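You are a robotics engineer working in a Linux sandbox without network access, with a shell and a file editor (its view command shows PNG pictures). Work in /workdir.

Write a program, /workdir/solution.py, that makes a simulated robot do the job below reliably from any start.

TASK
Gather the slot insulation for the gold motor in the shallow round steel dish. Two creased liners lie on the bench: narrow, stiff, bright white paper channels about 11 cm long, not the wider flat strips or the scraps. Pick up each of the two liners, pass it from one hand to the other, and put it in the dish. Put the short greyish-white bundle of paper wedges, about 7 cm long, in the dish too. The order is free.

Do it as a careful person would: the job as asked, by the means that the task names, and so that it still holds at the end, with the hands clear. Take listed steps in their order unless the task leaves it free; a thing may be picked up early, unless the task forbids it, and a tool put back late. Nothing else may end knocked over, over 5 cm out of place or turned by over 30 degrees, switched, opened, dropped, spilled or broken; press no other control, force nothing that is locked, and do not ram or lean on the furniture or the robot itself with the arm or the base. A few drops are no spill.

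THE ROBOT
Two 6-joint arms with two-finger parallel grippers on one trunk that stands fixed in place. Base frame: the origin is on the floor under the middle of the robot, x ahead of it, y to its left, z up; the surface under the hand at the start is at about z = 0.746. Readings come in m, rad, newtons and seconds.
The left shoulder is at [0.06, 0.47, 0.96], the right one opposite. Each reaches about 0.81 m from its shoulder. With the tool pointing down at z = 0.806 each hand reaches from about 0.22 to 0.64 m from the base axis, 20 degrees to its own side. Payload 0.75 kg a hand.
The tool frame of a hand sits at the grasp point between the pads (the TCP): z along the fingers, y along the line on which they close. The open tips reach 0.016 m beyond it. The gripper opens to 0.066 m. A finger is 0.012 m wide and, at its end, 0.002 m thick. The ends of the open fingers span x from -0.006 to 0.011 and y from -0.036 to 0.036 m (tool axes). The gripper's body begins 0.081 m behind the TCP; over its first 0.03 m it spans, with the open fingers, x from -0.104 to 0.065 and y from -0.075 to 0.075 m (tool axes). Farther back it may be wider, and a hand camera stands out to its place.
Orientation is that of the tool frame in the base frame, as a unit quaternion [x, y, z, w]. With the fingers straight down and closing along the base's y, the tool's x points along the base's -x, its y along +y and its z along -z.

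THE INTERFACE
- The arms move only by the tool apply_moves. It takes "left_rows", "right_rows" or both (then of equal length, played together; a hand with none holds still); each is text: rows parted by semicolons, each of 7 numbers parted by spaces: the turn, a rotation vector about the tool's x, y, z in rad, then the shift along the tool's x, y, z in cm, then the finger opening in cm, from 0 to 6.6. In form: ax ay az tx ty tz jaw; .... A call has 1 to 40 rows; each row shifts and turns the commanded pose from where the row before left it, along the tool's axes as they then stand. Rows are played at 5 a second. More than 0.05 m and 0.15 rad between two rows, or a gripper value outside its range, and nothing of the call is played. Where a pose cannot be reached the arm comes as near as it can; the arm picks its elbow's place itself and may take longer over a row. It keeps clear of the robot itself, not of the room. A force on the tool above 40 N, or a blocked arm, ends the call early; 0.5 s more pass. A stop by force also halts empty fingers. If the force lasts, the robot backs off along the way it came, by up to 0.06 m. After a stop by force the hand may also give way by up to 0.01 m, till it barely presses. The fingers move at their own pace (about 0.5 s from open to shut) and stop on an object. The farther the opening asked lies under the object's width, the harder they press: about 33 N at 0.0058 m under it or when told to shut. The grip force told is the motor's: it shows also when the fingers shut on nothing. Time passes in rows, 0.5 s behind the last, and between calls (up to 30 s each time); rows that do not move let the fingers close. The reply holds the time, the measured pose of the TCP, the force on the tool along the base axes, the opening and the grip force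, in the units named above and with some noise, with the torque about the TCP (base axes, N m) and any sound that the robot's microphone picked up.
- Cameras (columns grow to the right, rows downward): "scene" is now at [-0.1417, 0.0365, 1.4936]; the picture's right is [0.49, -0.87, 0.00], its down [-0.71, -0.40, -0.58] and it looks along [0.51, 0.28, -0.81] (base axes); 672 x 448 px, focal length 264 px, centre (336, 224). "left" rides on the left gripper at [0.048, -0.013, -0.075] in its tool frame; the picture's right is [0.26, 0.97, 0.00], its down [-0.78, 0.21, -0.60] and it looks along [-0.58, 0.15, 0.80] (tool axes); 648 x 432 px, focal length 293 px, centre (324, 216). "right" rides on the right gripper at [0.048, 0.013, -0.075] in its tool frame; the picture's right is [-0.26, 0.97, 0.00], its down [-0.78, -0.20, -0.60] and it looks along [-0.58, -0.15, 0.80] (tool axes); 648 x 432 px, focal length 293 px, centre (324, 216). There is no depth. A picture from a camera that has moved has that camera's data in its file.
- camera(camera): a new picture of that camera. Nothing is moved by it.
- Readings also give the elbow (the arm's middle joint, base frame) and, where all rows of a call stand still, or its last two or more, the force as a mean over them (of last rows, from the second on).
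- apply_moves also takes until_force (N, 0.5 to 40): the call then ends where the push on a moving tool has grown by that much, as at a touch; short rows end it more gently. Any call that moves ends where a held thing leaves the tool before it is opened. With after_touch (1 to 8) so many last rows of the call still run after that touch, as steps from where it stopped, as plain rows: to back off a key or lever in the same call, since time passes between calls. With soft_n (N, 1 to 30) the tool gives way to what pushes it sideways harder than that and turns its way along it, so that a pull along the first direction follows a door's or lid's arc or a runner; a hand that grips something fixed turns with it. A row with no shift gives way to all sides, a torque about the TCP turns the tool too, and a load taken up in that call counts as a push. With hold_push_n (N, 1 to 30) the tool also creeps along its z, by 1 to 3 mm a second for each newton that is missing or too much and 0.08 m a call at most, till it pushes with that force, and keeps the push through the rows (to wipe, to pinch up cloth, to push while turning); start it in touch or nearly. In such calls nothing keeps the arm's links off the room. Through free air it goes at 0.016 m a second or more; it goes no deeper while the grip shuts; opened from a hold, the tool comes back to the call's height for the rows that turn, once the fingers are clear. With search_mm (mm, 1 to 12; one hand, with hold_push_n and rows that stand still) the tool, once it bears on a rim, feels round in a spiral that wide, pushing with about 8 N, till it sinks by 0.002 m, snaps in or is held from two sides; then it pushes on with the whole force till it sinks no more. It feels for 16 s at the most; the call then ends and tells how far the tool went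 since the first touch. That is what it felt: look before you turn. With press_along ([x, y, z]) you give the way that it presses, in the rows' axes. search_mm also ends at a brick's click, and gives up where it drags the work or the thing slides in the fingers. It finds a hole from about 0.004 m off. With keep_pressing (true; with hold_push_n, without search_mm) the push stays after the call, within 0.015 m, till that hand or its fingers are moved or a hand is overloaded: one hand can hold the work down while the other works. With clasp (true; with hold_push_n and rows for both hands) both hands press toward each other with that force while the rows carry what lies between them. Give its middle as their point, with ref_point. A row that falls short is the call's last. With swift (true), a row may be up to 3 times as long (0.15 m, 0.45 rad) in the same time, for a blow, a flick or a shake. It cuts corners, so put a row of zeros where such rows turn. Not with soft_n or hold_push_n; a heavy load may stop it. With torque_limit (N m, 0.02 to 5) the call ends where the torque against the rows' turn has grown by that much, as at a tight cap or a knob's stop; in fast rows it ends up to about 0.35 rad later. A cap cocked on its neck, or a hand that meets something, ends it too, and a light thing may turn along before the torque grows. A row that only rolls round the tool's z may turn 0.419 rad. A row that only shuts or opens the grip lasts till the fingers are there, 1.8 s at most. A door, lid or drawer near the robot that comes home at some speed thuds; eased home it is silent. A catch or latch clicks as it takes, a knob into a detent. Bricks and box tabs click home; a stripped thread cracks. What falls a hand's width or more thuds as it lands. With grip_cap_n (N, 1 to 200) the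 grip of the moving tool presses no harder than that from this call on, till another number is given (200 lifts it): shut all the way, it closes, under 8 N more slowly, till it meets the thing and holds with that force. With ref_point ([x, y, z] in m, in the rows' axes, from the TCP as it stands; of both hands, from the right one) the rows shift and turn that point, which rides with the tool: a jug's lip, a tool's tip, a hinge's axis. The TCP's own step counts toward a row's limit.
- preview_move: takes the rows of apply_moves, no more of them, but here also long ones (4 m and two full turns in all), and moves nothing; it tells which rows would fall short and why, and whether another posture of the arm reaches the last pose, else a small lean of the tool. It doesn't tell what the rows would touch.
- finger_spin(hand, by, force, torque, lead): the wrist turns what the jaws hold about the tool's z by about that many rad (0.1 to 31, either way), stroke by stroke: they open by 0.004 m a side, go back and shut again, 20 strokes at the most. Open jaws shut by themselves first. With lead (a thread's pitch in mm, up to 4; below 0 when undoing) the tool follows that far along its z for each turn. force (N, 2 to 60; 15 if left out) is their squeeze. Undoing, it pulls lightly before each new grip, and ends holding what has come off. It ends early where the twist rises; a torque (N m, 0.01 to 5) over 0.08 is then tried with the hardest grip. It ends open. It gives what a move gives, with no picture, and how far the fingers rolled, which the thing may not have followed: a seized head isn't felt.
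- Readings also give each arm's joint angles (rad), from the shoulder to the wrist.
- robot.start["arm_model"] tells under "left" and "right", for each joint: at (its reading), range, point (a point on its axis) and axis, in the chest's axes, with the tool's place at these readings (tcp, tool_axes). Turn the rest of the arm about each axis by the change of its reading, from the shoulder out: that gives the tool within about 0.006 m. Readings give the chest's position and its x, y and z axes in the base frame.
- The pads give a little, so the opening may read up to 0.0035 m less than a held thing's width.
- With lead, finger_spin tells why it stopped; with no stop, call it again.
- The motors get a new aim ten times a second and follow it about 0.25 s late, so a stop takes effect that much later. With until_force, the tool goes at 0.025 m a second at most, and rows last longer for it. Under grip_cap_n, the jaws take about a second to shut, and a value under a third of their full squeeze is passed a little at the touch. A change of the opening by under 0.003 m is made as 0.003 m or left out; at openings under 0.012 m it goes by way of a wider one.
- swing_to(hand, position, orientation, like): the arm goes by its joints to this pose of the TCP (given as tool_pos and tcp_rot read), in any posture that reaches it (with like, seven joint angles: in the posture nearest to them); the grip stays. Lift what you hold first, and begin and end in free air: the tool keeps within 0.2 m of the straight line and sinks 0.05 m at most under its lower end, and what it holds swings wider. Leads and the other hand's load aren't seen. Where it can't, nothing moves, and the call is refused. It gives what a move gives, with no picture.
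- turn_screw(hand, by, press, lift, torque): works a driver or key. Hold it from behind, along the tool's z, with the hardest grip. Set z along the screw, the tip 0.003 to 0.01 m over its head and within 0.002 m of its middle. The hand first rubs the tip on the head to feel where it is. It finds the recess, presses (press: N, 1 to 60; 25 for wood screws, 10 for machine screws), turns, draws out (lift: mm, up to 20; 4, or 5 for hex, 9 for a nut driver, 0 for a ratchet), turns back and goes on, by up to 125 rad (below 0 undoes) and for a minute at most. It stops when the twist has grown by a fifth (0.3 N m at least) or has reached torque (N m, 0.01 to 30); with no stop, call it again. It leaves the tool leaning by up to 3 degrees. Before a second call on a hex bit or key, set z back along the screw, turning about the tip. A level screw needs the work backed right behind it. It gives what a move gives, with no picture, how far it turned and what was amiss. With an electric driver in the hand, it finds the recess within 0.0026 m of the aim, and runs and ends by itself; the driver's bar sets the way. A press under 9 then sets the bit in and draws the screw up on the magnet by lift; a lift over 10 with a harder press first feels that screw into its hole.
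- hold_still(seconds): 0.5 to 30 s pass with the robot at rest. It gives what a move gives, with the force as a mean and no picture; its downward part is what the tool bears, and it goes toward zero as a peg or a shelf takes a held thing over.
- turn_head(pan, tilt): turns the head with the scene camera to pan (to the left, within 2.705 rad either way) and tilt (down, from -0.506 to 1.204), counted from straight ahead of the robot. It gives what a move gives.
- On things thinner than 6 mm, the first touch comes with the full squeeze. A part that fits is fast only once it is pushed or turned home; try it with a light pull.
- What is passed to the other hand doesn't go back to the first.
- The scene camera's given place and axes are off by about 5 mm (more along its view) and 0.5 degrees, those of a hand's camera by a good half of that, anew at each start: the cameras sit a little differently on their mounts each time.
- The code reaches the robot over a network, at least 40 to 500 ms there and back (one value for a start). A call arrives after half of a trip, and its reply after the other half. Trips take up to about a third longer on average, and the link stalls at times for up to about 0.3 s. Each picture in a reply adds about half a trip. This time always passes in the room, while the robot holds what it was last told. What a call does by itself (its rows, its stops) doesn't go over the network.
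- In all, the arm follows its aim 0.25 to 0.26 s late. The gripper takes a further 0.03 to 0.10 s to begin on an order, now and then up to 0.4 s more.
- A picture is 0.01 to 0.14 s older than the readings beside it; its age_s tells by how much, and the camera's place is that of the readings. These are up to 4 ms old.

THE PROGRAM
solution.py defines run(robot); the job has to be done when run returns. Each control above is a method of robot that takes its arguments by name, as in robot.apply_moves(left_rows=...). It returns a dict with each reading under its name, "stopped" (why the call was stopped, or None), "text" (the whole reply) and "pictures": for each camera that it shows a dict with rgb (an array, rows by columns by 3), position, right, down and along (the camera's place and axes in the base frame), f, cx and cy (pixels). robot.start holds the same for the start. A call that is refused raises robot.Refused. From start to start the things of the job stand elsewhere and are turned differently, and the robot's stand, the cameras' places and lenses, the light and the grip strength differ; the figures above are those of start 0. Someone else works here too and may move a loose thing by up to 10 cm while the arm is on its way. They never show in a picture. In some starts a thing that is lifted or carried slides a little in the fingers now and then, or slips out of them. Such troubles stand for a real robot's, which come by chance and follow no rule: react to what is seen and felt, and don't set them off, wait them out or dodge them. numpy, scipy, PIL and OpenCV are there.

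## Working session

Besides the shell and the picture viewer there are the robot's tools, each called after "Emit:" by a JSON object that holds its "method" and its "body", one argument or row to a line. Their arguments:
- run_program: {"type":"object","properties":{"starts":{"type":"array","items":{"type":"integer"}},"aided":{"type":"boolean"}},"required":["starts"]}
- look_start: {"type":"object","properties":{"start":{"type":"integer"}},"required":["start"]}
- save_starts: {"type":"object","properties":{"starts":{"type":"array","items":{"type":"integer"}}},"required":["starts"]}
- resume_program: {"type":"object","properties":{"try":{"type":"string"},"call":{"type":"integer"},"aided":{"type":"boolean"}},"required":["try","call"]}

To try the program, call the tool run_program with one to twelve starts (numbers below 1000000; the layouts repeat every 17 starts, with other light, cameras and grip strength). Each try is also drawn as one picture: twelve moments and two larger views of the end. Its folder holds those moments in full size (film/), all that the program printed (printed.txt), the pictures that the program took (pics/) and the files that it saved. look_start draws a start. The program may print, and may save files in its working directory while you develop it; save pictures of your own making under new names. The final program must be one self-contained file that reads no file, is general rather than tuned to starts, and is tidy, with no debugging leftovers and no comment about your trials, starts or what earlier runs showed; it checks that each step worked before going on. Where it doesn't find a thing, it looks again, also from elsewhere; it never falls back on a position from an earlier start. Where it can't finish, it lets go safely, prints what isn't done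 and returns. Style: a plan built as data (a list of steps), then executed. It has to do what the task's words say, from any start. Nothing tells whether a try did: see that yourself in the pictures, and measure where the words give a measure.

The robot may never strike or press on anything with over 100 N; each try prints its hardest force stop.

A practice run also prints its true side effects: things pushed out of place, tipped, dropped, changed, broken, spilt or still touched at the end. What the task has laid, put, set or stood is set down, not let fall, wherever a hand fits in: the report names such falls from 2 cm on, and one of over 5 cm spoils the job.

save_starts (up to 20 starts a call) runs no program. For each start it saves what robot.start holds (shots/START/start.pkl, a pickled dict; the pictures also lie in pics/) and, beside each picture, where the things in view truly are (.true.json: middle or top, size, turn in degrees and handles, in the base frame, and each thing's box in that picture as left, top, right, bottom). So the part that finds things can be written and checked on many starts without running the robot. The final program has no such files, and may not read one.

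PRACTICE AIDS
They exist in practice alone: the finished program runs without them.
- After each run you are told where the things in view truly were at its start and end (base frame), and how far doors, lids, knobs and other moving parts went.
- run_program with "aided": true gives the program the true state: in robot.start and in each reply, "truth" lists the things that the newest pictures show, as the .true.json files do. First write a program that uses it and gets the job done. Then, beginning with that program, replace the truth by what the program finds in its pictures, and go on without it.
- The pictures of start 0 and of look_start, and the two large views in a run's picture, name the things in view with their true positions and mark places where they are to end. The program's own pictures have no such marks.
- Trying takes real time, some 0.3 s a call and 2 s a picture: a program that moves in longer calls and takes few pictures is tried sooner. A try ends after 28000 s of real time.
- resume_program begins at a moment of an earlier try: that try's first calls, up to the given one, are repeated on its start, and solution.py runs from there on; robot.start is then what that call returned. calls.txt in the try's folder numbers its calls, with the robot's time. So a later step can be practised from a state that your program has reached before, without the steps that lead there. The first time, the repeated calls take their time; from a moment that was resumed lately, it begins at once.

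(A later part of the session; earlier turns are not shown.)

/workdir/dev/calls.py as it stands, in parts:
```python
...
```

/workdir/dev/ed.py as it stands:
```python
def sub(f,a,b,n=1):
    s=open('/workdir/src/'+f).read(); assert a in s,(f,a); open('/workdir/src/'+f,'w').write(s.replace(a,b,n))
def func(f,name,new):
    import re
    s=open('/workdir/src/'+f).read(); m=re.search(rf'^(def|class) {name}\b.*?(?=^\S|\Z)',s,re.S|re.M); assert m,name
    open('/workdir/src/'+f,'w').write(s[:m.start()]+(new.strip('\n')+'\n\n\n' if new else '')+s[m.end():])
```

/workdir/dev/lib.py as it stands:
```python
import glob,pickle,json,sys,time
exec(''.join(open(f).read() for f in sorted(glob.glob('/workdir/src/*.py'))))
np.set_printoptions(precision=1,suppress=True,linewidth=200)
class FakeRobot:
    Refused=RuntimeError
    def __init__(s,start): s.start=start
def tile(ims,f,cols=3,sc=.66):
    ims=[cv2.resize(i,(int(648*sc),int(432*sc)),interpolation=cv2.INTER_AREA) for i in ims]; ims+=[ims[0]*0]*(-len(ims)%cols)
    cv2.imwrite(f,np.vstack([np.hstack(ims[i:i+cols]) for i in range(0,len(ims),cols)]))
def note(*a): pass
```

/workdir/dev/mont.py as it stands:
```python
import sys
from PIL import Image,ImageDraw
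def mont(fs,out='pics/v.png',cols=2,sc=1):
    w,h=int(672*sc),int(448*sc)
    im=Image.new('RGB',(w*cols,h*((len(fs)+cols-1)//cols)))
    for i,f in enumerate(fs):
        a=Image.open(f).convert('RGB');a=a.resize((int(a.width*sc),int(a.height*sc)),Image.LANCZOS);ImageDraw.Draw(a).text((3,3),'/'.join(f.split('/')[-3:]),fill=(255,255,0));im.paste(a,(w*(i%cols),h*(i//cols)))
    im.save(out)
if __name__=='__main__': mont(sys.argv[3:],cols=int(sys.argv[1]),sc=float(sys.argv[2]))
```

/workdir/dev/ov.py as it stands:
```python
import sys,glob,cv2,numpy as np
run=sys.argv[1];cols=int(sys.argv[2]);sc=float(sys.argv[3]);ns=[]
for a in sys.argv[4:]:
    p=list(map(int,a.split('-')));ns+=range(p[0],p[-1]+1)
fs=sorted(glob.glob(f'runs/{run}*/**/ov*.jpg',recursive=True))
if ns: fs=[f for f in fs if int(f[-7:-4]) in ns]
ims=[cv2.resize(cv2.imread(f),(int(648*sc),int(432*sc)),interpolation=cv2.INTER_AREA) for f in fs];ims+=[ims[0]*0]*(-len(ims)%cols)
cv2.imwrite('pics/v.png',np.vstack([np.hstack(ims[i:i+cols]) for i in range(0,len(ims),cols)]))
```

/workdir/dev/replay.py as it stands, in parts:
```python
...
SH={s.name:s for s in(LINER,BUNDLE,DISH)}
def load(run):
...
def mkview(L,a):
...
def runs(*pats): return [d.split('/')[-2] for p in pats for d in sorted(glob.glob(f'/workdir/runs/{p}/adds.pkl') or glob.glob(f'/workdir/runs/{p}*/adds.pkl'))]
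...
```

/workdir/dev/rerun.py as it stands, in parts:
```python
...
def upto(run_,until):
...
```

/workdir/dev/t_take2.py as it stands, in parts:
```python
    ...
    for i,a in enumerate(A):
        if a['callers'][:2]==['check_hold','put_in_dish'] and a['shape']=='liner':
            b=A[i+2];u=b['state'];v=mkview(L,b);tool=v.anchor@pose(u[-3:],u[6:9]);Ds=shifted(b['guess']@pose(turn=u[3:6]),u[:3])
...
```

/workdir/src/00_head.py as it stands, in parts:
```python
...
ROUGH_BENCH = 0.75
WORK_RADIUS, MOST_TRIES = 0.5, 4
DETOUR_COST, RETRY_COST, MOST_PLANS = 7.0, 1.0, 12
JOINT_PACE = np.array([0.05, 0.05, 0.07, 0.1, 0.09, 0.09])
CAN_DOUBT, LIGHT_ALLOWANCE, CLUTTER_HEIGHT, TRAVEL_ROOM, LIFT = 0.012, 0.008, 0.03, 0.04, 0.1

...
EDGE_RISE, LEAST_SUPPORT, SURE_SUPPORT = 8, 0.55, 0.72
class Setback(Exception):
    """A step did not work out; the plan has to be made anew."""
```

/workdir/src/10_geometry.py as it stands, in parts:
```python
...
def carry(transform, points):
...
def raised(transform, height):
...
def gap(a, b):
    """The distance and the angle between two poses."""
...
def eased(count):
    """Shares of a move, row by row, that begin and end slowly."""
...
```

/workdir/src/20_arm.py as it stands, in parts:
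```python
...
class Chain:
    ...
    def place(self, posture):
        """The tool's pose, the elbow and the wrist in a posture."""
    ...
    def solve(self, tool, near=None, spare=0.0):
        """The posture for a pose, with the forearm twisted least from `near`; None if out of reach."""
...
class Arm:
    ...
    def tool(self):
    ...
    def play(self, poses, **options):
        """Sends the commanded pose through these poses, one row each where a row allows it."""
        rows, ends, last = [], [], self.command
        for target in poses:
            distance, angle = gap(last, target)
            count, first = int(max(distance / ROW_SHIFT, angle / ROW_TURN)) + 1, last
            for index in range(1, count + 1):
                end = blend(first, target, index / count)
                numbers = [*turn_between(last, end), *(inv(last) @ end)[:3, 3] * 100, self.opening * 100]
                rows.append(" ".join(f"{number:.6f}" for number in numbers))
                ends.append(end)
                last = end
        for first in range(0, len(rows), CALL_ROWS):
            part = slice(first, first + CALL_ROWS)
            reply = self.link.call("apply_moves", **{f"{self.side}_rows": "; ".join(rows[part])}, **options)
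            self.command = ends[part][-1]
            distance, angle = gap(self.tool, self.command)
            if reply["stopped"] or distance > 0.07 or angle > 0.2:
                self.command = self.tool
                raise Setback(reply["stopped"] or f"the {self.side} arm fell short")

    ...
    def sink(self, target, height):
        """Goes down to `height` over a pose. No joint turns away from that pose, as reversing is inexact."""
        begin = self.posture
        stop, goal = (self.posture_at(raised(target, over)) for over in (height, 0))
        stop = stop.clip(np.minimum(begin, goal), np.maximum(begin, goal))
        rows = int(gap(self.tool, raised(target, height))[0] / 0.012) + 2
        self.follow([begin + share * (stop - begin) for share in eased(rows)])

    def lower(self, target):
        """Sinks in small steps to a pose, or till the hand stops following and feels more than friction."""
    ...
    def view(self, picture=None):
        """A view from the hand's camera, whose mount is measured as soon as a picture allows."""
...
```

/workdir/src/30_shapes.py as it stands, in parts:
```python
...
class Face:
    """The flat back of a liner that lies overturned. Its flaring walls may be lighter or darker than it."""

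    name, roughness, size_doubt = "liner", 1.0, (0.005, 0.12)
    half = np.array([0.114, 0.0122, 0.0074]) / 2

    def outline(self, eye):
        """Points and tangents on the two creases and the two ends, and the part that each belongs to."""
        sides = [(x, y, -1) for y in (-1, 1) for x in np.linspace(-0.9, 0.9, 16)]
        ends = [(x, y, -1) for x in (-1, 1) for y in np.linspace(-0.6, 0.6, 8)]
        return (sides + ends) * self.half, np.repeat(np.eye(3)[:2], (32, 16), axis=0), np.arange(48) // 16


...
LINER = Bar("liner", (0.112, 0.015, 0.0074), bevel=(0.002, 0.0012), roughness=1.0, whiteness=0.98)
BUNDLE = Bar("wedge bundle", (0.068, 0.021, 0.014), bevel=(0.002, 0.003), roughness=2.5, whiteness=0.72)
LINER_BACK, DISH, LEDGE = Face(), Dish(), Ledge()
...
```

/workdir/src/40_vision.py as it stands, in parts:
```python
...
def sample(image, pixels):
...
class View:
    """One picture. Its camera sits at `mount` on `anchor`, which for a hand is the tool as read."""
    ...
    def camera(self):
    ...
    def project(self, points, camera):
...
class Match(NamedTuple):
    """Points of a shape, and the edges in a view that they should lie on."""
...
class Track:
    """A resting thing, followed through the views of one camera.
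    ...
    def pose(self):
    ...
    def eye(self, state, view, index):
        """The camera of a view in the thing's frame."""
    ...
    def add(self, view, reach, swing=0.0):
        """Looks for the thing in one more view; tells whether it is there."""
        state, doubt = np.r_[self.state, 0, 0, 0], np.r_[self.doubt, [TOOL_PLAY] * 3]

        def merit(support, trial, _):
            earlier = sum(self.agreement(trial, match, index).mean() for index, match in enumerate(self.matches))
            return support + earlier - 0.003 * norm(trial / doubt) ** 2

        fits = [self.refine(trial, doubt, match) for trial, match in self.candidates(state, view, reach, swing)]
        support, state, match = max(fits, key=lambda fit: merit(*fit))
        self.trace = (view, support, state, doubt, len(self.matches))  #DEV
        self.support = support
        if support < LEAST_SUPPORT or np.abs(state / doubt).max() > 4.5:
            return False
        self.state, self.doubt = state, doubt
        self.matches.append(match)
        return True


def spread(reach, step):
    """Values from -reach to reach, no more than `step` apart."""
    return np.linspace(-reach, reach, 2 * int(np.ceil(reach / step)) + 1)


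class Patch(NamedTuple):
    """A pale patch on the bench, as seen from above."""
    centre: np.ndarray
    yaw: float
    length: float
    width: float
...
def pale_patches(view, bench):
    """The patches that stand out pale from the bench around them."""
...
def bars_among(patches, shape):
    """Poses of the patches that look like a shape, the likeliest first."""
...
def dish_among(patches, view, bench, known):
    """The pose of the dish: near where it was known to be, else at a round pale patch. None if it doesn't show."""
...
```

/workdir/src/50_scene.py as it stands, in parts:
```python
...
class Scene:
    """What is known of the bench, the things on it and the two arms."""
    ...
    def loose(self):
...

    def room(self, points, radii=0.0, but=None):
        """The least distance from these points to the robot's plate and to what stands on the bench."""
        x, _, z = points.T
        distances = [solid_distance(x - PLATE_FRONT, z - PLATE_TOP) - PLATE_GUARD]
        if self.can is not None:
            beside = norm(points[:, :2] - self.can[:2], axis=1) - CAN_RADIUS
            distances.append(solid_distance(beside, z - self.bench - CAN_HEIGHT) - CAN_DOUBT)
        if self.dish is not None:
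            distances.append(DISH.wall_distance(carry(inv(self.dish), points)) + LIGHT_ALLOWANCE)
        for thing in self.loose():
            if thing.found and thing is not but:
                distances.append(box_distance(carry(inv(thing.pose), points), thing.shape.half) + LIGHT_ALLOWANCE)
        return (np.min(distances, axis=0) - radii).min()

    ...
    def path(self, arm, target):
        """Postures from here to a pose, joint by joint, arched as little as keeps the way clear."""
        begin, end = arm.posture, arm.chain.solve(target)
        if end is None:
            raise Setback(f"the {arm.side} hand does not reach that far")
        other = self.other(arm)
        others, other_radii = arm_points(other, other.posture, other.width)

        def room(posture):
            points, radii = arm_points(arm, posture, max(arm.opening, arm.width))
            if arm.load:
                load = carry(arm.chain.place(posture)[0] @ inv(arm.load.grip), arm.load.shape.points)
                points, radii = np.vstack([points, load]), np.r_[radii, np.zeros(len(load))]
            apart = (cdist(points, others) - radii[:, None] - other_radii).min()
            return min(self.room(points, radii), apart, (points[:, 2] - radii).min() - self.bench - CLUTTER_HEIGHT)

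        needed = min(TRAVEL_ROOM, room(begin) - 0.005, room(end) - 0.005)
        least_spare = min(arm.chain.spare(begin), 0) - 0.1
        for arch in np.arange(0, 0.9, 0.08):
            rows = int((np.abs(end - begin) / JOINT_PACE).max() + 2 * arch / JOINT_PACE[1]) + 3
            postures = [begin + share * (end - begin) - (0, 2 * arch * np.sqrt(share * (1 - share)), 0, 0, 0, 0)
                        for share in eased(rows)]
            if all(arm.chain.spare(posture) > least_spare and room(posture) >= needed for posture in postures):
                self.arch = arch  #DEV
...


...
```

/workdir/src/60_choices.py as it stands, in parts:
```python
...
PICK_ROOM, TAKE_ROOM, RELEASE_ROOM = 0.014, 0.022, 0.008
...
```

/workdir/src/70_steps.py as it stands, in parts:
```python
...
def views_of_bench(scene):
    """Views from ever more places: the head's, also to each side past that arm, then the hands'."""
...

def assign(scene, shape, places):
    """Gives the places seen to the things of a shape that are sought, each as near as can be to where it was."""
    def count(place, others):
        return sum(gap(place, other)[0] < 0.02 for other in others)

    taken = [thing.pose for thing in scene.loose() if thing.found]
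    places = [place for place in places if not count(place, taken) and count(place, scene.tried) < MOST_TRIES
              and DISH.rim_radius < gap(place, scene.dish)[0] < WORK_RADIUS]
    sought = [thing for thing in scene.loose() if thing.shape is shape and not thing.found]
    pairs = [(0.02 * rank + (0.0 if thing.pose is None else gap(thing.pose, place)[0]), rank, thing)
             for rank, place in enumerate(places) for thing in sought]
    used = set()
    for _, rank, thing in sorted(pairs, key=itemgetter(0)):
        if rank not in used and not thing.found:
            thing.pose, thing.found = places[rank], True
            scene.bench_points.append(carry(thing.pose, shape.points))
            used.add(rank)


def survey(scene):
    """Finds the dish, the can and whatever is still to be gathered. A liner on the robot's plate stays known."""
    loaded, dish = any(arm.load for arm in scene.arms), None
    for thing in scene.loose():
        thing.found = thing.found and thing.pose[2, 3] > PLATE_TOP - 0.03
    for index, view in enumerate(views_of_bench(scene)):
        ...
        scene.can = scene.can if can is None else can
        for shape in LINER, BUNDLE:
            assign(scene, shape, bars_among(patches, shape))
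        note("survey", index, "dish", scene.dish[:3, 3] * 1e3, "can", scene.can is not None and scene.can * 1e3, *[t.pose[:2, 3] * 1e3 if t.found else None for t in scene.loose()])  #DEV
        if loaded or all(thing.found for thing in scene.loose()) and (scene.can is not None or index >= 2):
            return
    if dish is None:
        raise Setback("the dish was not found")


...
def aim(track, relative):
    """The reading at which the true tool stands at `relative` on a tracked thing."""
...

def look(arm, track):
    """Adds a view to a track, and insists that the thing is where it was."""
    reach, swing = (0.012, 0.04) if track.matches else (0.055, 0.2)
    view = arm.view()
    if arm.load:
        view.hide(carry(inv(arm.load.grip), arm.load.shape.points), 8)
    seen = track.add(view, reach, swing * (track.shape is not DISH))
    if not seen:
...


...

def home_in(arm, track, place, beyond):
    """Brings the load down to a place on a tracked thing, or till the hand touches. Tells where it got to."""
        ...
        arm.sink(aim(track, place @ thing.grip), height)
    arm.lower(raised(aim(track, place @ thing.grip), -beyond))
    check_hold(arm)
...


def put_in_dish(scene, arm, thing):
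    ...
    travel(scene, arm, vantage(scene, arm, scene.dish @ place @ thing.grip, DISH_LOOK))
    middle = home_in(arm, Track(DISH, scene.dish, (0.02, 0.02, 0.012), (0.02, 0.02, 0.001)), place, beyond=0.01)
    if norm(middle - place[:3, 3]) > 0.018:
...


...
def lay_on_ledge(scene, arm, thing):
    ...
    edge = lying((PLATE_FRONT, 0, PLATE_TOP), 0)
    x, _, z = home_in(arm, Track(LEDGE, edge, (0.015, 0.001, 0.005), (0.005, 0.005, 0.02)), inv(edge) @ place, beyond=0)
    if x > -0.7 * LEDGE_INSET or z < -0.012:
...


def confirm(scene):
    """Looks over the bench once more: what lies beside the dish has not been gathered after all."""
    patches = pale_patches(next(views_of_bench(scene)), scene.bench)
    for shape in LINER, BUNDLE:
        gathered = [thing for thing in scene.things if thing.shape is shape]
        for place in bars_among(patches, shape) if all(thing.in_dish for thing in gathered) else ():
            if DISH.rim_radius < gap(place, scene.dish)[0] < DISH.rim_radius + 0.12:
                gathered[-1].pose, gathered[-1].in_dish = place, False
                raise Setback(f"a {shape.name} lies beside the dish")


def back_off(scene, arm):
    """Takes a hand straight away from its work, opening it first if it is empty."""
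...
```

```bash
cd /workdir; cat > /tmp/a.py <<'E'
import sys; sys.path.insert(0,'dev')
from rerun import *
_p=Scene.path
def p(s,arm,t):
    global T,A,ST
    try: return _p(s,arm,t)
    except Setback:
        T,A=t,arm;s.link.robot=FakeRobot(s.link.robot.start);pickle.dump((s,arm,t),open('/tmp/noway.pkl','wb'));raise Halt
Scene.path=p
sc=upto('017_start39',205)
print(np.degrees(A.posture),np.degrees(A.chain.solve(T)),A.tool[:3,3]*1e3,T[:3,3]*1e3,sc.can*1e3)
E
python3 /tmp/a.py; python3 dev/calls.py 017_start39 167-178 | cut -c1-200; python3 dev/ov.py 017_start39 2 .8 32 33; ls runs/017_start39/film
```

```text
Setback in put_in_dish: the liner did not get down into the dish
Setback in put_in_dish: stopped in row 3 (right hand): the held thing left the tool; the commanded pose is now the measured one
[ 14.  -87.1 147.3  31.   -2.2 -30.6] [ 40.6 -55.5  81.8  12.2  27.8 -18.3] [ 322.2 -408.4  835.1] [472.6 -90.4 919.7] [ 449.4 -288.5  750. ]
167 camera right
168 apply_moves right 4 ['0.000000'] 318.0 [548.7   7.  812.8] F [-12.1 -11.8   4.7] w 0.0202 15.5 None
169 apply_moves right 3 ['0.000000'] 319.2 [546.4   7.6 806.5] F [ 1.2 -0.2  4.6] w 0.0202 15.3 None
170 apply_moves right 3 ['0.000000'] 320.4 [545.8   6.4 800.6] F [-3.  -2.5  5.3] w 0.0202 15.9 None
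171 apply_moves right 3 ['0.000000'] 321.6 [548.6   6.7 798.5] F [-21.6 -19.6   5.9] w 0.0202 15.2 None
172 apply_moves right 3 ['0.000000'] 322.8 [548.9   6.9 796.5] F [-0.9 -1.7  5.4] w 0.0202 16.0 None
173 apply_moves right 3 ['0.000000'] 323.9 [548.2   7.2 793.7] F [-16.9 -17.6   4.7] w 0.0202 15.9 None
174 apply_moves right 3 ['0.000000'] 325.1 [547.7   7.7 790.3] F [-20.1 -23.1   4.1] w 0.0202 15.1 None
175 apply_moves right 3 ['0.000000'] 326.3 [548.6   6.9 789.1] F [-4.4 -4.1  4.6] w 0.0202 15.3 None
176 apply_moves right 3 ['0.000000'] 327.5 [548.3   7.1 786.7] F [-1.7 -2.9  4.9] w 0.0202 15.9 None
177 apply_moves right 3 ['0.000000'] 329.3 [546.1   9.1 781.1] F [2.7 4.3 0.2] w 0.0148 13.6 stopped in row 3 (right hand): the held thing left the tool; the commanded pose is now the measured one
178 hold_still right 1 [] 330.9 [546.1   9.1 781.1] F [2.8 3.7 0.8] w 0.0148 13.5 None
00_0s.png
01_40s.png
02_65s.png
03_98s.png
04_120s.png
05_167s.png
06_203s.png
07_257s.png
08_328s.png
09_391s.png
10_429s.png
11_466s.png
```

View /workdir/pics/v.png

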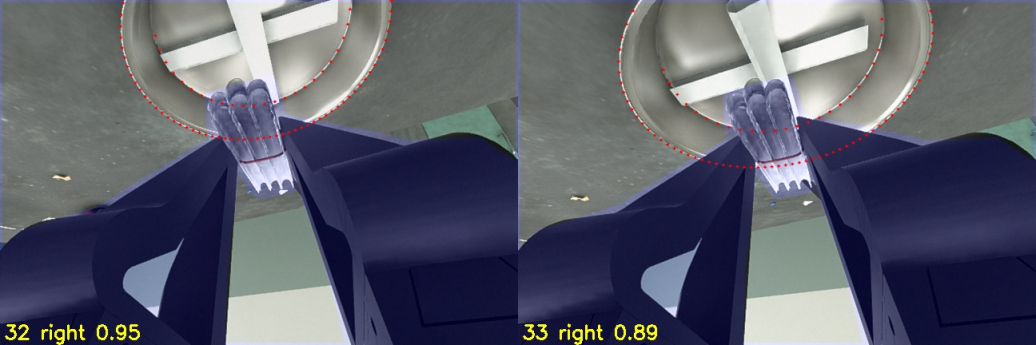

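```bash
cd /workdir; cat > /tmp/b.py <<'E'
import glob,re,numpy as np
o={'L':[],'B':[]}
for f in sorted(glob.glob('runs/01[4-7]*/notes.txt')):
    k=None
    for l in open(f):
        m=re.search(r'\d+s (\w+) ?(\w+)? ?(\d)?',l)
        if m: k=('B' if m[3]=='2' else 'L') if m[1]=='put_in_dish' else None
        m=re.search(r'placed \[(.*?)\] wanted \[(.*?)\]',l)
        if m and k: a,b=(np.array(x.split(),float) for x in m.groups());o[k].append(round(b[2]-a[2]))
print({k:sorted(v) for k,v in o.items()})
E
python3 /tmp/b.py; sed -i "s/a\['callers'\]\[:2\]==\['check_hold','put_in_dish'\]/(a['callers'][:2]==['check_hold','put_in_dish'] or a['callers']==['look_at_load','home_in','put_in_dish'])/" dev/t_take2.py; rm -f /tmp/takes.pkl; time python3 dev/t_take2.py
```

```text
{'L': [-4, 0, 4, 4, 5, 5, 5, 5, 5, 5, 5, 5, 5, 6, 6, 6, 6, 6, 6, 6, 7, 7, 7, 7, 7, 8, 8, 8, 8, 9, 9, 10, 11, 12, 13, 22], 'B': [-9, -9, -8, -7, -7, -6, -6, -5, -5, -4, -4, -4, -4, -2, -2, -2, 20]}
13#11 [0.5 0.8] [2.1 1.1] [9.  9.1 9.1 9. ] [-0.3] | 13#24 [ 0.6 -0.1] [3.4 1.6] [9.5 8.7 8.9 8.3] [-1.8]
14#19 [-0.2 -1.1] [2.3 0.4] [7.7 8.8 8.2 9.5] [-1.5] | 14#36 [ 2.3 -1.6] [ 4.2 -0.3] [9.8 9.7 8.3 9.4] [-4.5]
2#11 [ 2.6 -1. ] [ 1.2 -0.3] [9.5 9.4 8.3 9.4] [3.8] | 2#24 [ 0.4 -1.4] [ 5.  -0.9] [10.  10.   8.9  7.8] [-2.3]
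3#11 [-1.9  1.7] [-0.   1.1] [10.   9.9  9.6  9.6] [-1.2] | 3#29 [ 2.8 -2.2] [ 5.5 -0.6] [9.5 9.2 8.8 9. ] [-2.7]
7#11 [1.2 1.5] [3.1 1.7] [9.9 9.9 9.1 9.6] [-2.4] | 7#29 [ 1.8 -0.4] [6.3 0.9] [9.9 9.5 9.  8.6] [-2.3]
9#11 [1.3 0.2] [2.  0.4] [9.5 9.2 9.4 9.5] [-3.] | 9#24 [ 4.  -0.7] [ 4.8 -0.3] [8.8 9.4 9.  9.5] [-6.4]
108#11 [0.2 1.9] [0.4 1.7] [9.1 8.8 8.2 8.5] [-1.1] | 108#29 [-3.8  2.5] [-1.9  1.7] [8.7 9.6 9.1 9.5] [-1.1]
110#11 [ 1.4 -1.4] [ 0.3 -1.3] [9.9 8.7 9.  8.7] [-2.4] | 110#24 [-1.6  5. ] [-0.1  2.3] [9.6 9.2 8.6 9.4] [25.9]
112#11 [ 5.2 -4. ] [ 4.5 -3.1] [9.6 9.8 9.5 9.3] [-2.1] | 112#29 [0.2 0.7] [ 1.1 -0.4] [10.  10.   9.5  9.9] [-0.7]
113#16 [-1.9  1.4] [-1.8  1.2] [9.6 8.7 8.3 9.1] [-1.3] | 113#34 [-2.1  0.7] [1.3 0.7] [10.   9.8  9.5  8.4] [-4.1]
114#11 [0.2 4.5] [-0.5  2. ] [9.3 9.6 8.2 8.4] [-2.1] | 114#24 [0.2 3.9] [-0.8  2.1] [9.2 8.8 8.7 9.5] [6.3]
118#11 [0.3 0.5] [1.3 0.4] [9.9 9.9 8.9 8.2] [-3.1] | 118#24 [ 3.3 -2.1] [ 5.9 -1.2] [9.4 9.3 8.8 9.3] [-2.]
17#15 [ 5.7 -6.1] [ 1.7 -3.3] [9.5 8.9 9.1 9.7] [-10.1] | 17#32 [ 8.9 -5.8] [11.4 -4.1] [9.2 9.3 8.4 9.6] [-9.7]
23#15 [ 2.1 -1.1] [ 2.7 -1.3] [9.9 9.9 9.9 9.9] [-4.3] | 23#32 [-0.9  1. ] [0.2 0.4] [9.7 9.7 9.7 9.3] [-2.3]
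2#9 [ 7.  -1.8] [ 3.2 -1.7] [9.2 9.2 8.  9.7] [-0.1] | 2#20 [-2.6  1.2] [-2.1  0.5] [ 9.9 10.   8.5  8.8] [-2.6]
26#9 [ 0.4 -0.5] [ 2.  -0.4] [9.2 9.4 9.1 9.9] [-2.1] | 26#20 [-1.4  0.8] [0.5 0.4] [9.4 9.3 9.1 8.3] [-3.5]
3#9 [0.5 1.2] [2.3 1. ] [9.9 8.7 9.  9.3] [-3.8] | 3#24 [ 5.7 -3.2] [ 7.2 -2.5] [9.6 9.3 8.9 9.7] [-2.2]
38#17 [-0.2  1.2] [-0.7  1.1] [9.5 9.7 9.2 8.7] [21.2] | 38#36 [-0.1  1.6] [0.4 2.2] [10.   9.6  8.8  9.2] [-0.4]
39#9 [ 6.9 -1.6] [ 4.1 -2.1] [8.8 8.1 7.4 9.2] [2.6] | 39#24 [ 0.3 -0.7] [-0.5 -0.2] [9.7 9.4 8.3 9. ] [-1.6]
45#11 [-2.4  2.5] [-1.9  2.4] [8.2 9.5 9.3 9.7] [-3.] | 45#22 [-2.5  1.6] [-1.   1.1] [ 9.5 10.   9.5  8.4] [-1.8]
49#17 [-0.8  1.9] [0.5 0.1] [9.5 9.7 9.1 8.9] [28.] | 49#36 [-2.5  1.7] [-1.6  0.8] [9.6 9.7 9.2 9.4] [24.7]
6#9 [ 9.7 -2.9] [ 3.1 -0.9] [9.6 8.8 9.  9.8] [-3.2] | 6#20 [-0.7  1.5] [1.3 1.4] [9.9 9.9 8.8 9.6] [-4.4]
mean [ 1.1  0.   0.   1.9 -0.   0.1] std [3.1 0.7 2.3 2.8 0.7 1.5] max [ 9.7  1.7  6.1 11.4  1.6  4.1] support [94.9 93.9 89.  91.7] [77.4 81.  74.5 77.6]
real	1m50.620s
user	1m49.565s
sys	0m0.946s
```

```bash
cd /workdir; cat > /tmp/e.py <<'E'
import sys; sys.path.insert(0,'dev')
from ed import *
sub('20_arm.py','''        stop = stop.clip(np.minimum(begin, goal), np.maximum(begin, goal))
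''','''        stop = stop.clip(np.minimum(begin, goal), np.maximum(begin, goal))
        stop += (goal - stop) * (1 - height / max(self.chain.place(stop)[0][2, 3] - target[2, 3], height))
''')
sub('20_arm.py','''if reply["stopped"] or distance > 0.07''','''if reply["stopped"] or "out of reach" in reply["text"] or distance > 0.07''')
sub('30_shapes.py','''(0.005, 0.12)
    half = np.array([0.114, 0.0122, 0.0074]) / 2''','''(0.005, 0.06)
    half = np.array([0.114, 0.013, 0.0074]) / 2''')
sub('40_vision.py','''        self.matches.append(match)
        return True
''','''        self.matches.append(match)
        return True

    def overrun(self):
        """How clearly a bar goes on past the ends of its outline in the first view, from 0 to 1."""
        view, (length, width, _) = self.matches[0].view, self.shape.half
        beyond = np.linspace(length + 0.018, length + 0.04, 12)
        stretches = np.linspace(-0.8, 0.8, 12) * length, beyond, -beyond
        points = [[[(x, y, 0) for y in (0, -width - 0.012, width + 0.012)] for x in stretch] for stretch in stretches]
        pixels = view.project(np.array(points), self.eye(self.state, view, 0))
        grey, shown = sample(view.grey, pixels), sample(view.shown, pixels[:, :, 0])
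        within, *past = np.median((grey[..., 0] - grey[..., 1:].max(axis=-1)) * shown, axis=1)
        return np.clip(max(past) / max(within, 4 * EDGE_RISE), 0, 1)
''')
E
python3 /tmp/e.py; cat > dev/t_ends.py <<'E'
from replay import *
o={'liner':[],'wedge bundle':[]}
for r in runs('009','010','014','015','016','017'):
    L,A=load(r);seen=set()
    for i,a in enumerate(A):
        if a['callers'][1]=='pick_up' and a['track'] not in seen and a['seen']:
            seen.add(a['track']);t=Track(SH[a['shape']],a['guess'],(1,1,1),(1,1,1));t.state=a['state'];t.matches=[Match(mkview(L,a),0,0,0)]
            v=t.overrun();o[a['shape']].append(round(float(v),2))
            if v>.15: print(r,i+1,a['shape'],round(v,2))
print({k:(len(v),sorted(v)[-10:]) for k,v in o.items()})
E
python3 dev/t_ends.py
```

```text
009_start14 1 liner 0.4
009_start14 5 liner 0.15
010_start108 36 wedge bundle 1.0
010_start112 36 wedge bundle 1.0
010_start118 31 wedge bundle 0.87
015_start18 31 wedge bundle 1.0
015_start22 31 wedge bundle 1.0
015_start27 31 wedge bundle 1.0
015_start28 31 wedge bundle 1.0
015_start42 31 wedge bundle 0.48
017_start26 41 wedge bundle 1.0
017_start26 45 wedge bundle 0.46
017_start39 34 wedge bundle 0.93
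{'liner': (130, [0.07, 0.07, 0.08, 0.08, 0.09, 0.1, 0.11, 0.13, 0.15, 0.4]), 'wedge bundle': (61, [0.48, 0.87, 0.93, 1.0, 1.0, 1.0, 1.0, 1.0, 1.0, 1.0])}
```

```bash
cd /workdir; python3 dev/t_take2.py | tail -1; grep -n -A7 "hand_over" runs/017_start45/notes.txt | grep -E "#|SETB" | cut -c1-150
```

```text
mean [ 0.3  0.   0.2  1.5  0.  -0.1] std [2.7 0.7 1.8 2.1 0.7 1.4] max [6.8 1.7 5.4 7.  1.7 3.2] support [95.2 92.7 87.8 92.3] [78.2 74.4 71.1 74.9]
23- 23 #5 liner ok 0.79 d [22.9 28.1 23. ] r [0.5 3.5 1.7] skew [ 0.  -1.7 -0.1] sz [ -0.  -42.9] play [ 0.1 -0.1 -0.1]
24- 25 #6 liner NO 0.51 d [38.1 15.1 31.8] r [ 0.3 -4.2  1.3] skew [-6.8 -7.5  1. ] sz [ -0.1 -38.4] play [ 0.6 -0.2  0.8]
25- 25 SETBACK the liner is not where the right hand looked for it
37- 37 #7 liner ok 0.82 d [ -0.4 -10.6  21.4] r [0.1 0.5 3. ] skew [-0.   0.1 -0.9] sz [0.  2.6] play [ 0.  -0.1  0. ]
38- 40 #8 liner ok 0.95 d [ -6.7 -16.1  23.2] r [ 1.1 -2.6  2.3] skew [-1.2  2.2 -2.4] sz [ 0.  -5.5] play [-0.3 -0.2  0.1]
39- 42 #9 liner ok 0.93 d [ -4.4 -12.6  19.1] r [ 2.5 -2.5  4.5] skew [ 0.8  3.6 -1. ] sz [-0.1 -3. ] play [-0.3  1.   0.8]
65- 96 #18 liner ok 0.95 d [ -1.5 -12.2  23.2] r [-0.7 -2.5  3.1] skew [ 0.4  1.6 -1. ] sz [ 0. -2.] play [-0.  -0.1  0. ]
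66- 98 #19 liner ok 1.0 d [ -2.5 -13.9  23.5] r [-1.4 -3.   2.7] skew [ 0.5  1.2 -1.5] sz [-0.  -3.3] play [-0.3  0.1  0.3]
67-100 #20 liner ok 0.95 d [ -2.6 -10.8  21.5] r [-1.6 -2.   3.9] skew [ 1.4  2.7 -0.6] sz [-0.  -1.8] play [-0.3  0.6  0. ]
```

```bash
cd /workdir; python3 dev/mont.py 3 .62 runs/010_start108/ov036.jpg runs/015_start18/ov031.jpg runs/015_start22/ov031.jpg runs/015_start42/ov031.jpg runs/009_start14/ov001.jpg runs/017_start39/ov034.jpg
```

```text
(no output)
```

View /workdir/pics/v.png

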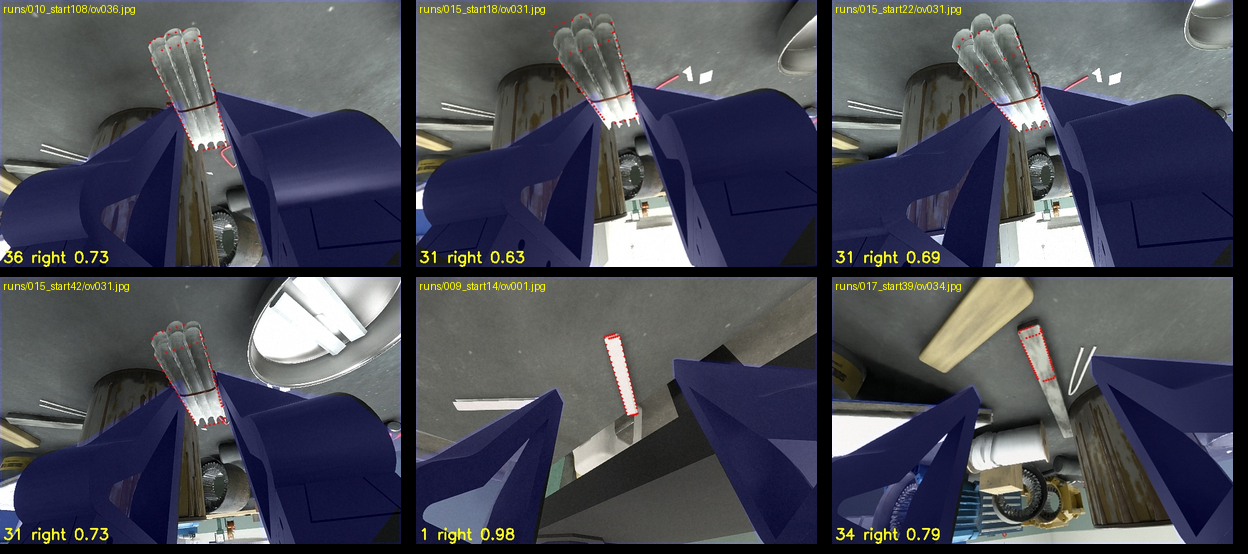

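```bash
cd /workdir; cat > /tmp/e.py <<'E'
import sys; sys.path.insert(0,'dev')
from ed import *
sub('00_head.py','WORK_RADIUS, MOST_TRIES = 0.5, 4','WORK_RADIUS, MOST_STRAY, MOST_TRIES = 0.5, 0.2, 4')
sub('50_scene.py','''    def room(self, points''','''    def beside_dish(self, view, patches):
        """The patches that lie around the dish and are no part of it. A hand's camera places them roughly."""
        def distances(point):
            eye, rim = view.camera[:3, 3], self.dish[2, 3] + DISH.depth
            at_rim = point + (eye - point) * (rim - point[2]) / (eye[2] - point[2])
            return norm(np.array([point, at_rim])[:, :2] - self.dish[:2, 3], axis=1)

        least = DISH.rim_radius + 0.05 * bool(view.arm)
        return [patch for patch in patches if least < distances(patch.centre).min() < WORK_RADIUS]

    def room(self, points''')
sub('50_scene.py','''        for arch in np.arange(0, 0.9, 0.08):
            rows = int((np.abs(end - begin) / JOINT_PACE).max() + 2 * arch / JOINT_PACE[1]) + 3
            postures = [begin + share * (end - begin) - (0, 2 * arch * np.sqrt(share * (1 - share)), 0, 0, 0, 0)
                        for share in eased(rows)]
''','''        for arch, lifting in product(np.arange(0, 0.9, 0.08), np.eye(6)[1:3]):
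            rows = int((np.abs(end - begin) / JOINT_PACE).max() + 2 * arch / JOINT_PACE[1]) + 3
            postures = [begin + share * (end - begin) - 2 * arch * np.sqrt(share * (1 - share)) * lifting
                        for share in eased(rows)]
''')
func('70_steps.py','assign','''
def assign(scene, shape, places):
    """Gives the places seen to the things of a shape that are sought, each as near as can be to where it was."""
    def count(place, others):
        return sum(gap(place, other)[0] < 0.02 for other in others)

    def strayed(thing, place):
        return 0.0 if thing.pose is None else gap(thing.pose, place)[0]

    taken = [thing.pose for thing in scene.loose() if thing.found]
    pairs = [(0.02 * rank + strayed(thing, place), place, thing)
             for rank, place in enumerate(places) if count(place, scene.tried) < MOST_TRIES
             for thing in scene.loose() if thing.shape is shape and strayed(thing, place) < MOST_STRAY]
    for _, place, thing in sorted(pairs, key=itemgetter(0)):
        if not thing.found and not count(place, taken):
            thing.pose, thing.found = place, True
            scene.bench_points.append(carry(place, shape.points))
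            taken.append(place)
''')
E
python3 /tmp/e.py; cat > /tmp/a.py <<'E'
import sys; sys.path.insert(0,'dev')
from lib import *
import lib
s,arm,t=pickle.load(open('/tmp/noway.pkl','rb'))
try: P=s.path(arm,t);print(s.arch,len(P))
except Setback as e: print(e)
E
python3 /tmp/a.py
```

```text
there is no clear way for the right hand
```

```bash
cd /workdir; cat > /tmp/e.py <<'E'
import sys; sys.path.insert(0,'dev')
from ed import *
sub('50_scene.py','np.eye(6)[1:3])','LIFTING_JOINTS)')
sub('00_head.py','CAN_DOUBT,','LIFTING_JOINTS = np.array([(0, 1, 0, 0, 0, 0), (0, 1, 0, 0, -1, 0)])\nCAN_DOUBT,')
sub('70_steps.py','''        for shape in LINER, BUNDLE:
            assign(scene, shape, bars_among(patches, shape))
''','''        for shape in LINER, BUNDLE:
            assign(scene, shape, bars_among(scene.beside_dish(view, patches), shape))
        for thing in scene.loose():
            if not thing.found and thing.pose is not None and gap(thing.pose, dish)[0] < DISH.rim_radius:
                thing.pose, thing.in_dish = pose((0, 0, -thing.shape.half[2])), True
''')
sub('70_steps.py','''    """Finds the dish, the can and whatever is still to be gathered. A liner on the robot's plate stays known."""''',
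'''    """Finds the dish, the can and whatever is still to be gathered.

    A liner on the robot's plate stays known. What left a hand over the dish, and isn't beside it, is in it.
    """''')
sub('70_steps.py','''    look(arm, track)
    arm.opening = 2 * shape.half[1] + PICK_ROOM
''','''    look(arm, track)
    if shape is BUNDLE and track.overrun() > 0.3:
        scene.tried += [thing.pose] * MOST_TRIES
        thing.pose, thing.found = None, False
        raise Setback(f"this is too long to be the {shape.name}")
    arm.opening = 2 * shape.half[1] + PICK_ROOM
''')
sub('70_steps.py','def home_in(arm, track, place, beyond):','def home_in(arm, track, place):')
sub('70_steps.py','arm.lower(raised(aim(track, place @ thing.grip), -beyond))','arm.lower(aim(track, place @ thing.grip))')
sub('70_steps.py',', place, beyond=0.01)',', place)')
sub('70_steps.py','@ place, beyond=0)','@ place)')
func('70_steps.py','confirm','''
def confirm(scene):
    """Looks over the bench once more: what lies close beside the dish has not been gathered after all."""
    view = next(views_of_bench(scene))
    patches = scene.beside_dish(view, pale_patches(view, scene.bench))
    for shape in LINER, BUNDLE:
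        gathered = [thing for thing in scene.things if thing.shape is shape]
        for place in bars_among(patches, shape) if all(thing.in_dish for thing in gathered) else ():
            if gap(place, scene.dish)[0] < MOST_STRAY:
                gathered[-1].pose, gathered[-1].in_dish = place, False
                raise Setback(f"a {shape.name} lies beside the dish")
''')
E
python3 /tmp/e.py; python3 /tmp/a.py; cat > dev/t_confirm.py <<'E'
from replay import *
# every head picture of aided runs: candidates that match no true thing, and true things without a candidate
for r in runs(*sys.argv[1:]):
    L,A=load(r);done=0
    for i,(n,k,R) in enumerate(L):
        if n=='camera' and k['camera']=='scene' and 'truth' in R and done<5:
            done+=1;v=View(R['pictures']['scene']);P=pale_patches(v,.75);T=R['truth']
            d=[t for t in T if 'dish' in t['name']]
            if not d: continue
            sc=types.SimpleNamespace(dish=dish_among(P,v,.75,None))
            if sc.dish is None: print(r,i,'no dish');continue
            Q=Scene.beside_dish(sc,v,P)
            for sh,nm in((LINER,'creased'),(BUNDLE,'bundle')):
                c=[np.array(t['centre']) for t in T if nm in t['name'] and 'goal' not in t['name']];c=[x for x in c if norm(x[:2]-d[0]['centre'][:2])>.07 and x[2]<.8]
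                B=[b[:3,3] for b in bars_among(Q,sh)]
                for b in B:
                    if min([norm((b-x)[:2]) for x in c],default=9)>.04: print(r,i,'FALSE',nm,b[:2]*1e3,round(norm(b-sc.dish[:3,3])*1e3))
                for x in c:
                    if min([norm((b-x)[:2]) for b in B],default=9)>.04: print(r,i,'miss',nm,x[:2]*1e3)
E
time python3 dev/t_confirm.py 009 010 014 016 017
```

```text
0.64 44
009_start14 35 FALSE bundle [ 621.3 -364.4] 408
009_start14 51 FALSE bundle [ 621.4 -364.2] 408
009_start2 6 FALSE bundle [ 594.8 -388.7] 466
009_start7 6 FALSE creased [ 205.9 -697.7] 490
009_start7 6 FALSE bundle [ 258.1 -281.8] 236
010_start108 6 FALSE bundle [ 653.4 -403.3] 508
010_start112 6 FALSE bundle [ 635.4 -611.3] 419
010_start112 6 FALSE bundle [ 649.6 -673.2] 479
010_start113 6 FALSE bundle [ 873.4 -398. ] 514
010_start114 6 FALSE bundle [ 613.2 -460.3] 450
010_start118 6 FALSE bundle [ 662.  -410.1] 484
010_start118 6 FALSE bundle [ 639.6 -345.6] 416
014_start17 6 no dish
014_start23 6 FALSE bundle [  368.3 -1033.5] 502
014_start23 8 no dish
017_start2 6 FALSE bundle [ 594.8 -388.7] 466
017_start2 198 FALSE bundle [ 594.3 -388.9] 467
017_start3 207 no dish
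017_start38 10 FALSE bundle [  467.6 -1044.3] 432
017_start39 6 FALSE bundle [ 321.2 -412.6] 491
017_start39 63 FALSE bundle [ 321.1 -412.6] 489
017_start39 187 FALSE bundle [ 321.4 -412.5] 491
017_start39 211 FALSE bundle [ 448.  -427.8] 458
017_start49 80 FALSE bundle [746.2 539.7] 278
real	0m33.158s
user	0m30.783s
sys	0m1.874s
```

```bash
cd /workdir; cat > dev/t_odd.py <<'E'
from replay import *
import os
F='/tmp/odd.pkl'
if not os.path.exists(F):
    items=[]
    for f in sorted(glob.glob('shots/*/start.pkl')):
        d=f[:-9];items.append((d[6:-1],pickle.load(open(f,'rb'))['pictures']['scene'],json.load(open(d+'pics/000_scene.true.json'))['things']))
    for r in runs('009','010','014','016','017'):
        L,A=load(r);items+=[(f'{r}:{i}',R['pictures']['scene'],R['truth']) for i,(n,k,R) in enumerate(L) if n=='camera' and k['camera']=='scene' and 'truth' in R and i<20]
    D=[]
    for n,p,T in items:
        v=View(p);D.append((n,v.camera,pale_patches(v,.75),T))
    pickle.dump([(n,c,[tuple(q) for q in P],T) for n,c,P,T in D],open(F,'wb'))
D=[(n,c,[Patch(*q) for q in P],T) for n,c,P,T in pickle.load(open(F,'rb'))]
def odd(patch,shape):
    length,width=2*shape.half[:2];missing = max(length - patch.length, 0) if patch.cut_end else 0
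    return np.array([(patch.length + missing - length - 0.002) / 0.006, (patch.width - width - 0.001) / 0.003,patch.tint / 0.07, missing / length / 0.25, (patch.whiteness - shape.whiteness) / 0.08])
for sh,nm in((LINER,'creased'),(BUNDLE,'bundle')):
    tr=[];fa=[]
    for n,c,P,T in D:
        d=[t for t in T if 'dish' in t['name']]
        if not d: continue
        c=[np.array(t['centre']) for t in T if nm in t['name'] and 'goal' not in t['name']]
        for q in P:
            dd=norm(q.centre[:2]-d[0]['centre'][:2]);e=min([norm((q.centre-x)[:2]) for x in c],default=9);o=odd(q,sh)
            if e<.03 and norm(o)<6: tr.append((*o,norm(o),dd*10,q.cut_end))
            elif e>.05 and norm(o)<3.8 and .13<dd<.55: fa.append((n,np.r_[o,norm(o),dd*10,q.cut_end]))
    tr=np.array(tr);print(nm,len(tr),'mean',tr.mean(0),'std',tr.std(0),'\n min',tr.min(0),'max',tr.max(0),'odd pct',np.percentile(tr[:,5],[50,90,97]))
    for n,o in sorted(fa,key=lambda x:x[1][5])[:14]: print('  ',n,o)
    print('  nfalse',len(fa),'near',[(n,o[5:7]) for n,o in fa if o[6]<3.8])
E
time python3 dev/t_odd.py
```

```text
creased 208 mean [ 0.1 -0.1  0.5  0.1 -0.2  1.   2.2  0.1] std [0.4 0.6 0.3 0.4 0.4 0.4 0.4 0.3] 
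 min [-0.8 -1.1  0.2  0.  -1.6  0.3  1.4 -1. ] max [1.2 1.9 1.8 2.2 0.3 2.4 3.1 1. ] odd pct [0.9 1.8 2.1]
   14 [ 0.4  1.7  0.6  0.  -2.2  2.9  4.4  0. ]
   43 [-0.   2.   0.6  0.  -2.7  3.4  4.4  0. ]
   32 [ 1.1  1.8  0.3  0.  -2.7  3.5  4.3  0. ]
   47 [ 2.7  1.7  0.5  0.  -1.5  3.5  4.4  0. ]
   014_start23:8 [-0.3  0.1  1.5  3.2  0.2  3.5  2.4 -1. ]
   85 [ 2.9  1.7  0.2  0.  -1.1  3.5  4.6  0. ]
   45 [ 2.4  1.7  0.8  0.  -1.9  3.6  4.2  0. ]
   35 [ 2.8  1.7  0.2  0.  -1.8  3.7  4.7  0. ]
   66 [-1.6  2.3  0.6  0.  -2.4  3.7  4.5  0. ]
   0 [ 2.2  1.9  0.1  0.  -2.3  3.8  4.7  0. ]
   68 [ 2.4  1.8  0.8  0.  -2.1  3.8  4.7  0. ]
   009_start7:6 [-2.3  2.   0.1  0.  -2.3  3.8  4.9  0. ]
  nfalse 12 near [('014_start23:8', array([3.5, 2.4]))]
bundle 109 mean [-0.8 -0.4  0.4  0.   0.3  1.7  2.   0. ] std [1.6 0.3 0.2 0.  0.8 1.3 0.5 0.1] 
 min [-5.9 -1.3  0.1  0.  -1.5  0.3  1.2  0. ] max [1.3 0.6 0.8 0.1 2.7 6.  2.7 1. ] odd pct [1.1 3.  5.5]
   58 [-0.5 -0.3  0.1  0.   0.7  0.9  5.4  0. ]
   34 [ 0.9  0.4  0.2  0.  -1.3  1.6  4.5  0. ]
   21 [ 1.   0.2  0.4  0.  -1.3  1.7  4.   0. ]
   43 [-1.3 -1.1  0.4  0.   0.8  1.9  4.6  0. ]
   64 [ 1.3 -0.   0.3  0.  -1.4  1.9  4.   0. ]
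   010_start112:6 [-0.1  0.2  0.2  0.  -1.9  2.   4.1  0. ]
   60 [-1.2 -1.3  0.2  0.   0.8  2.   4.6  0. ]
   79 [ 0.3 -0.4  1.6  0.   1.   2.   5.2  0. ]
   7 [1.5 0.3 0.3 0.  1.3 2.  4.8 0. ]
   5 [-1.7  0.5  1.2  0.  -0.2  2.1  4.7  0. ]
   010_start108:6 [ 0.5  0.7  0.3  0.  -1.9  2.2  5.   0. ]
   18 [ 1.6  0.2  0.3  0.  -1.4  2.2  4.5  0. ]
   010_start118:6 [-1.9 -1.2  0.1  0.   0.6  2.3  4.9  0. ]
   33 [-1.7 -1.4  0.3  0.   0.7  2.3  4.7  0. ]
  nfalse 91 near [('0', array([2.5, 3.6])), ('23', array([3.6, 1.4])), ('30', array([3. , 1.9])), ('35', array([2.8, 3.5])), ('37', array([3.3, 3.8])), ('39', array([3.6, 3.6])), ('4', array([3.4, 2.3])), ('62', array([3.7, 2.4])), ('7', array([3. , 2.5])), ('79', array([3. , 3.6])), ('8', array([3. , 3.5])), ('82', array([2.5, 3.8])), ('009_start7:6', array([2.6, 2.5]))]
real	0m26.989s
user	0m25.619s
sys	0m2.743s
```

```bash
cd /workdir; cat > /tmp/a.py <<'E'
import sys; sys.path.insert(0,'dev')
import io,contextlib
with contextlib.redirect_stdout(io.StringIO()):
    from t_odd import *
ims=[]
def crop(n,q,label):
    if ':' in n: r,i=n.split(':');p=load(r)[0][int(i)][2]['pictures']['scene']
    else: p=pickle.load(open(f'shots/{n}/start.pkl','rb'))['pictures']['scene']
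    v=View(p);u=v.project(q.centre,v.camera);im=cv2.resize(cv2.getRectSubPix(np.ascontiguousarray(p['rgb'][...,::-1]).astype(np.uint8),(108,72),tuple(map(float,u))),None,fx=6,fy=6,interpolation=cv2.INTER_CUBIC)
    cv2.putText(im,f'{n} {label}',(5,40),0,1.3,(0,255,255),3);ims.append(im)
for n,c,P,T in D:
    d=[t for t in T if 'dish' in t['name']]
    if not d: continue
    c=[np.array(t['centre']) for t in T if 'bundle' in t['name'] and 'goal' not in t['name']]
    for q in P:
        dd=norm(q.centre[:2]-d[0]['centre'][:2]);e=min([norm((q.centre-x)[:2]) for x in c],default=9);o=odd(q,BUNDLE)
        if e<.03 and 2.4<norm(o)<6: crop(n,q,f'T{norm(o):.1f}');print(n,o)
        if e>.05 and norm(o)<3.8 and .13<dd<.36: crop(n,q,f'F{norm(o):.1f}')
tile(ims,'pics/v.png',6,.33)
E
python3 /tmp/a.py
```

```text
23 [-2.5 -0.4  0.7  0.   1.8]
34 [-2.4  0.2  0.3  0.   1.4]
45 [-3.5 -1.   0.7  0.  -1.1]
46 [-2.4 -0.5  0.2  0.   0.5]
49 [-5.  -1.   0.3  0.   2.3]
52 [-0.6 -0.4  0.2  0.   2.7]
60 [-4.6 -1.2  0.1  0.   1.6]
61 [-4.   0.   0.4  0.  -1.3]
65 [-2.4 -0.6  0.4  0.   0.3]
68 [-5.9 -0.5  0.4  0.   0. ]
7 [-5.8 -1.3  0.1  0.   0.8]
74 [-2.9 -0.6  0.3  0.  -0. ]
78 [-3.5 -0.3  0.3  0.  -0.7]
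79 [-5.5 -1.2  0.1  0.   0.1]
9 [-2.6 -0.5  0.5  0.   0.8]
009_start7:6 [-2.7 -0.6  0.3  0.  -0.6]
010_start113:6 [-2.4 -0.5  0.2  0.   0.8]
014_start17:4 [-4.8 -0.8  0.2  0.   1.9]
014_start17:8 [-4.8 -1.1  0.1  0.   1.6]
```

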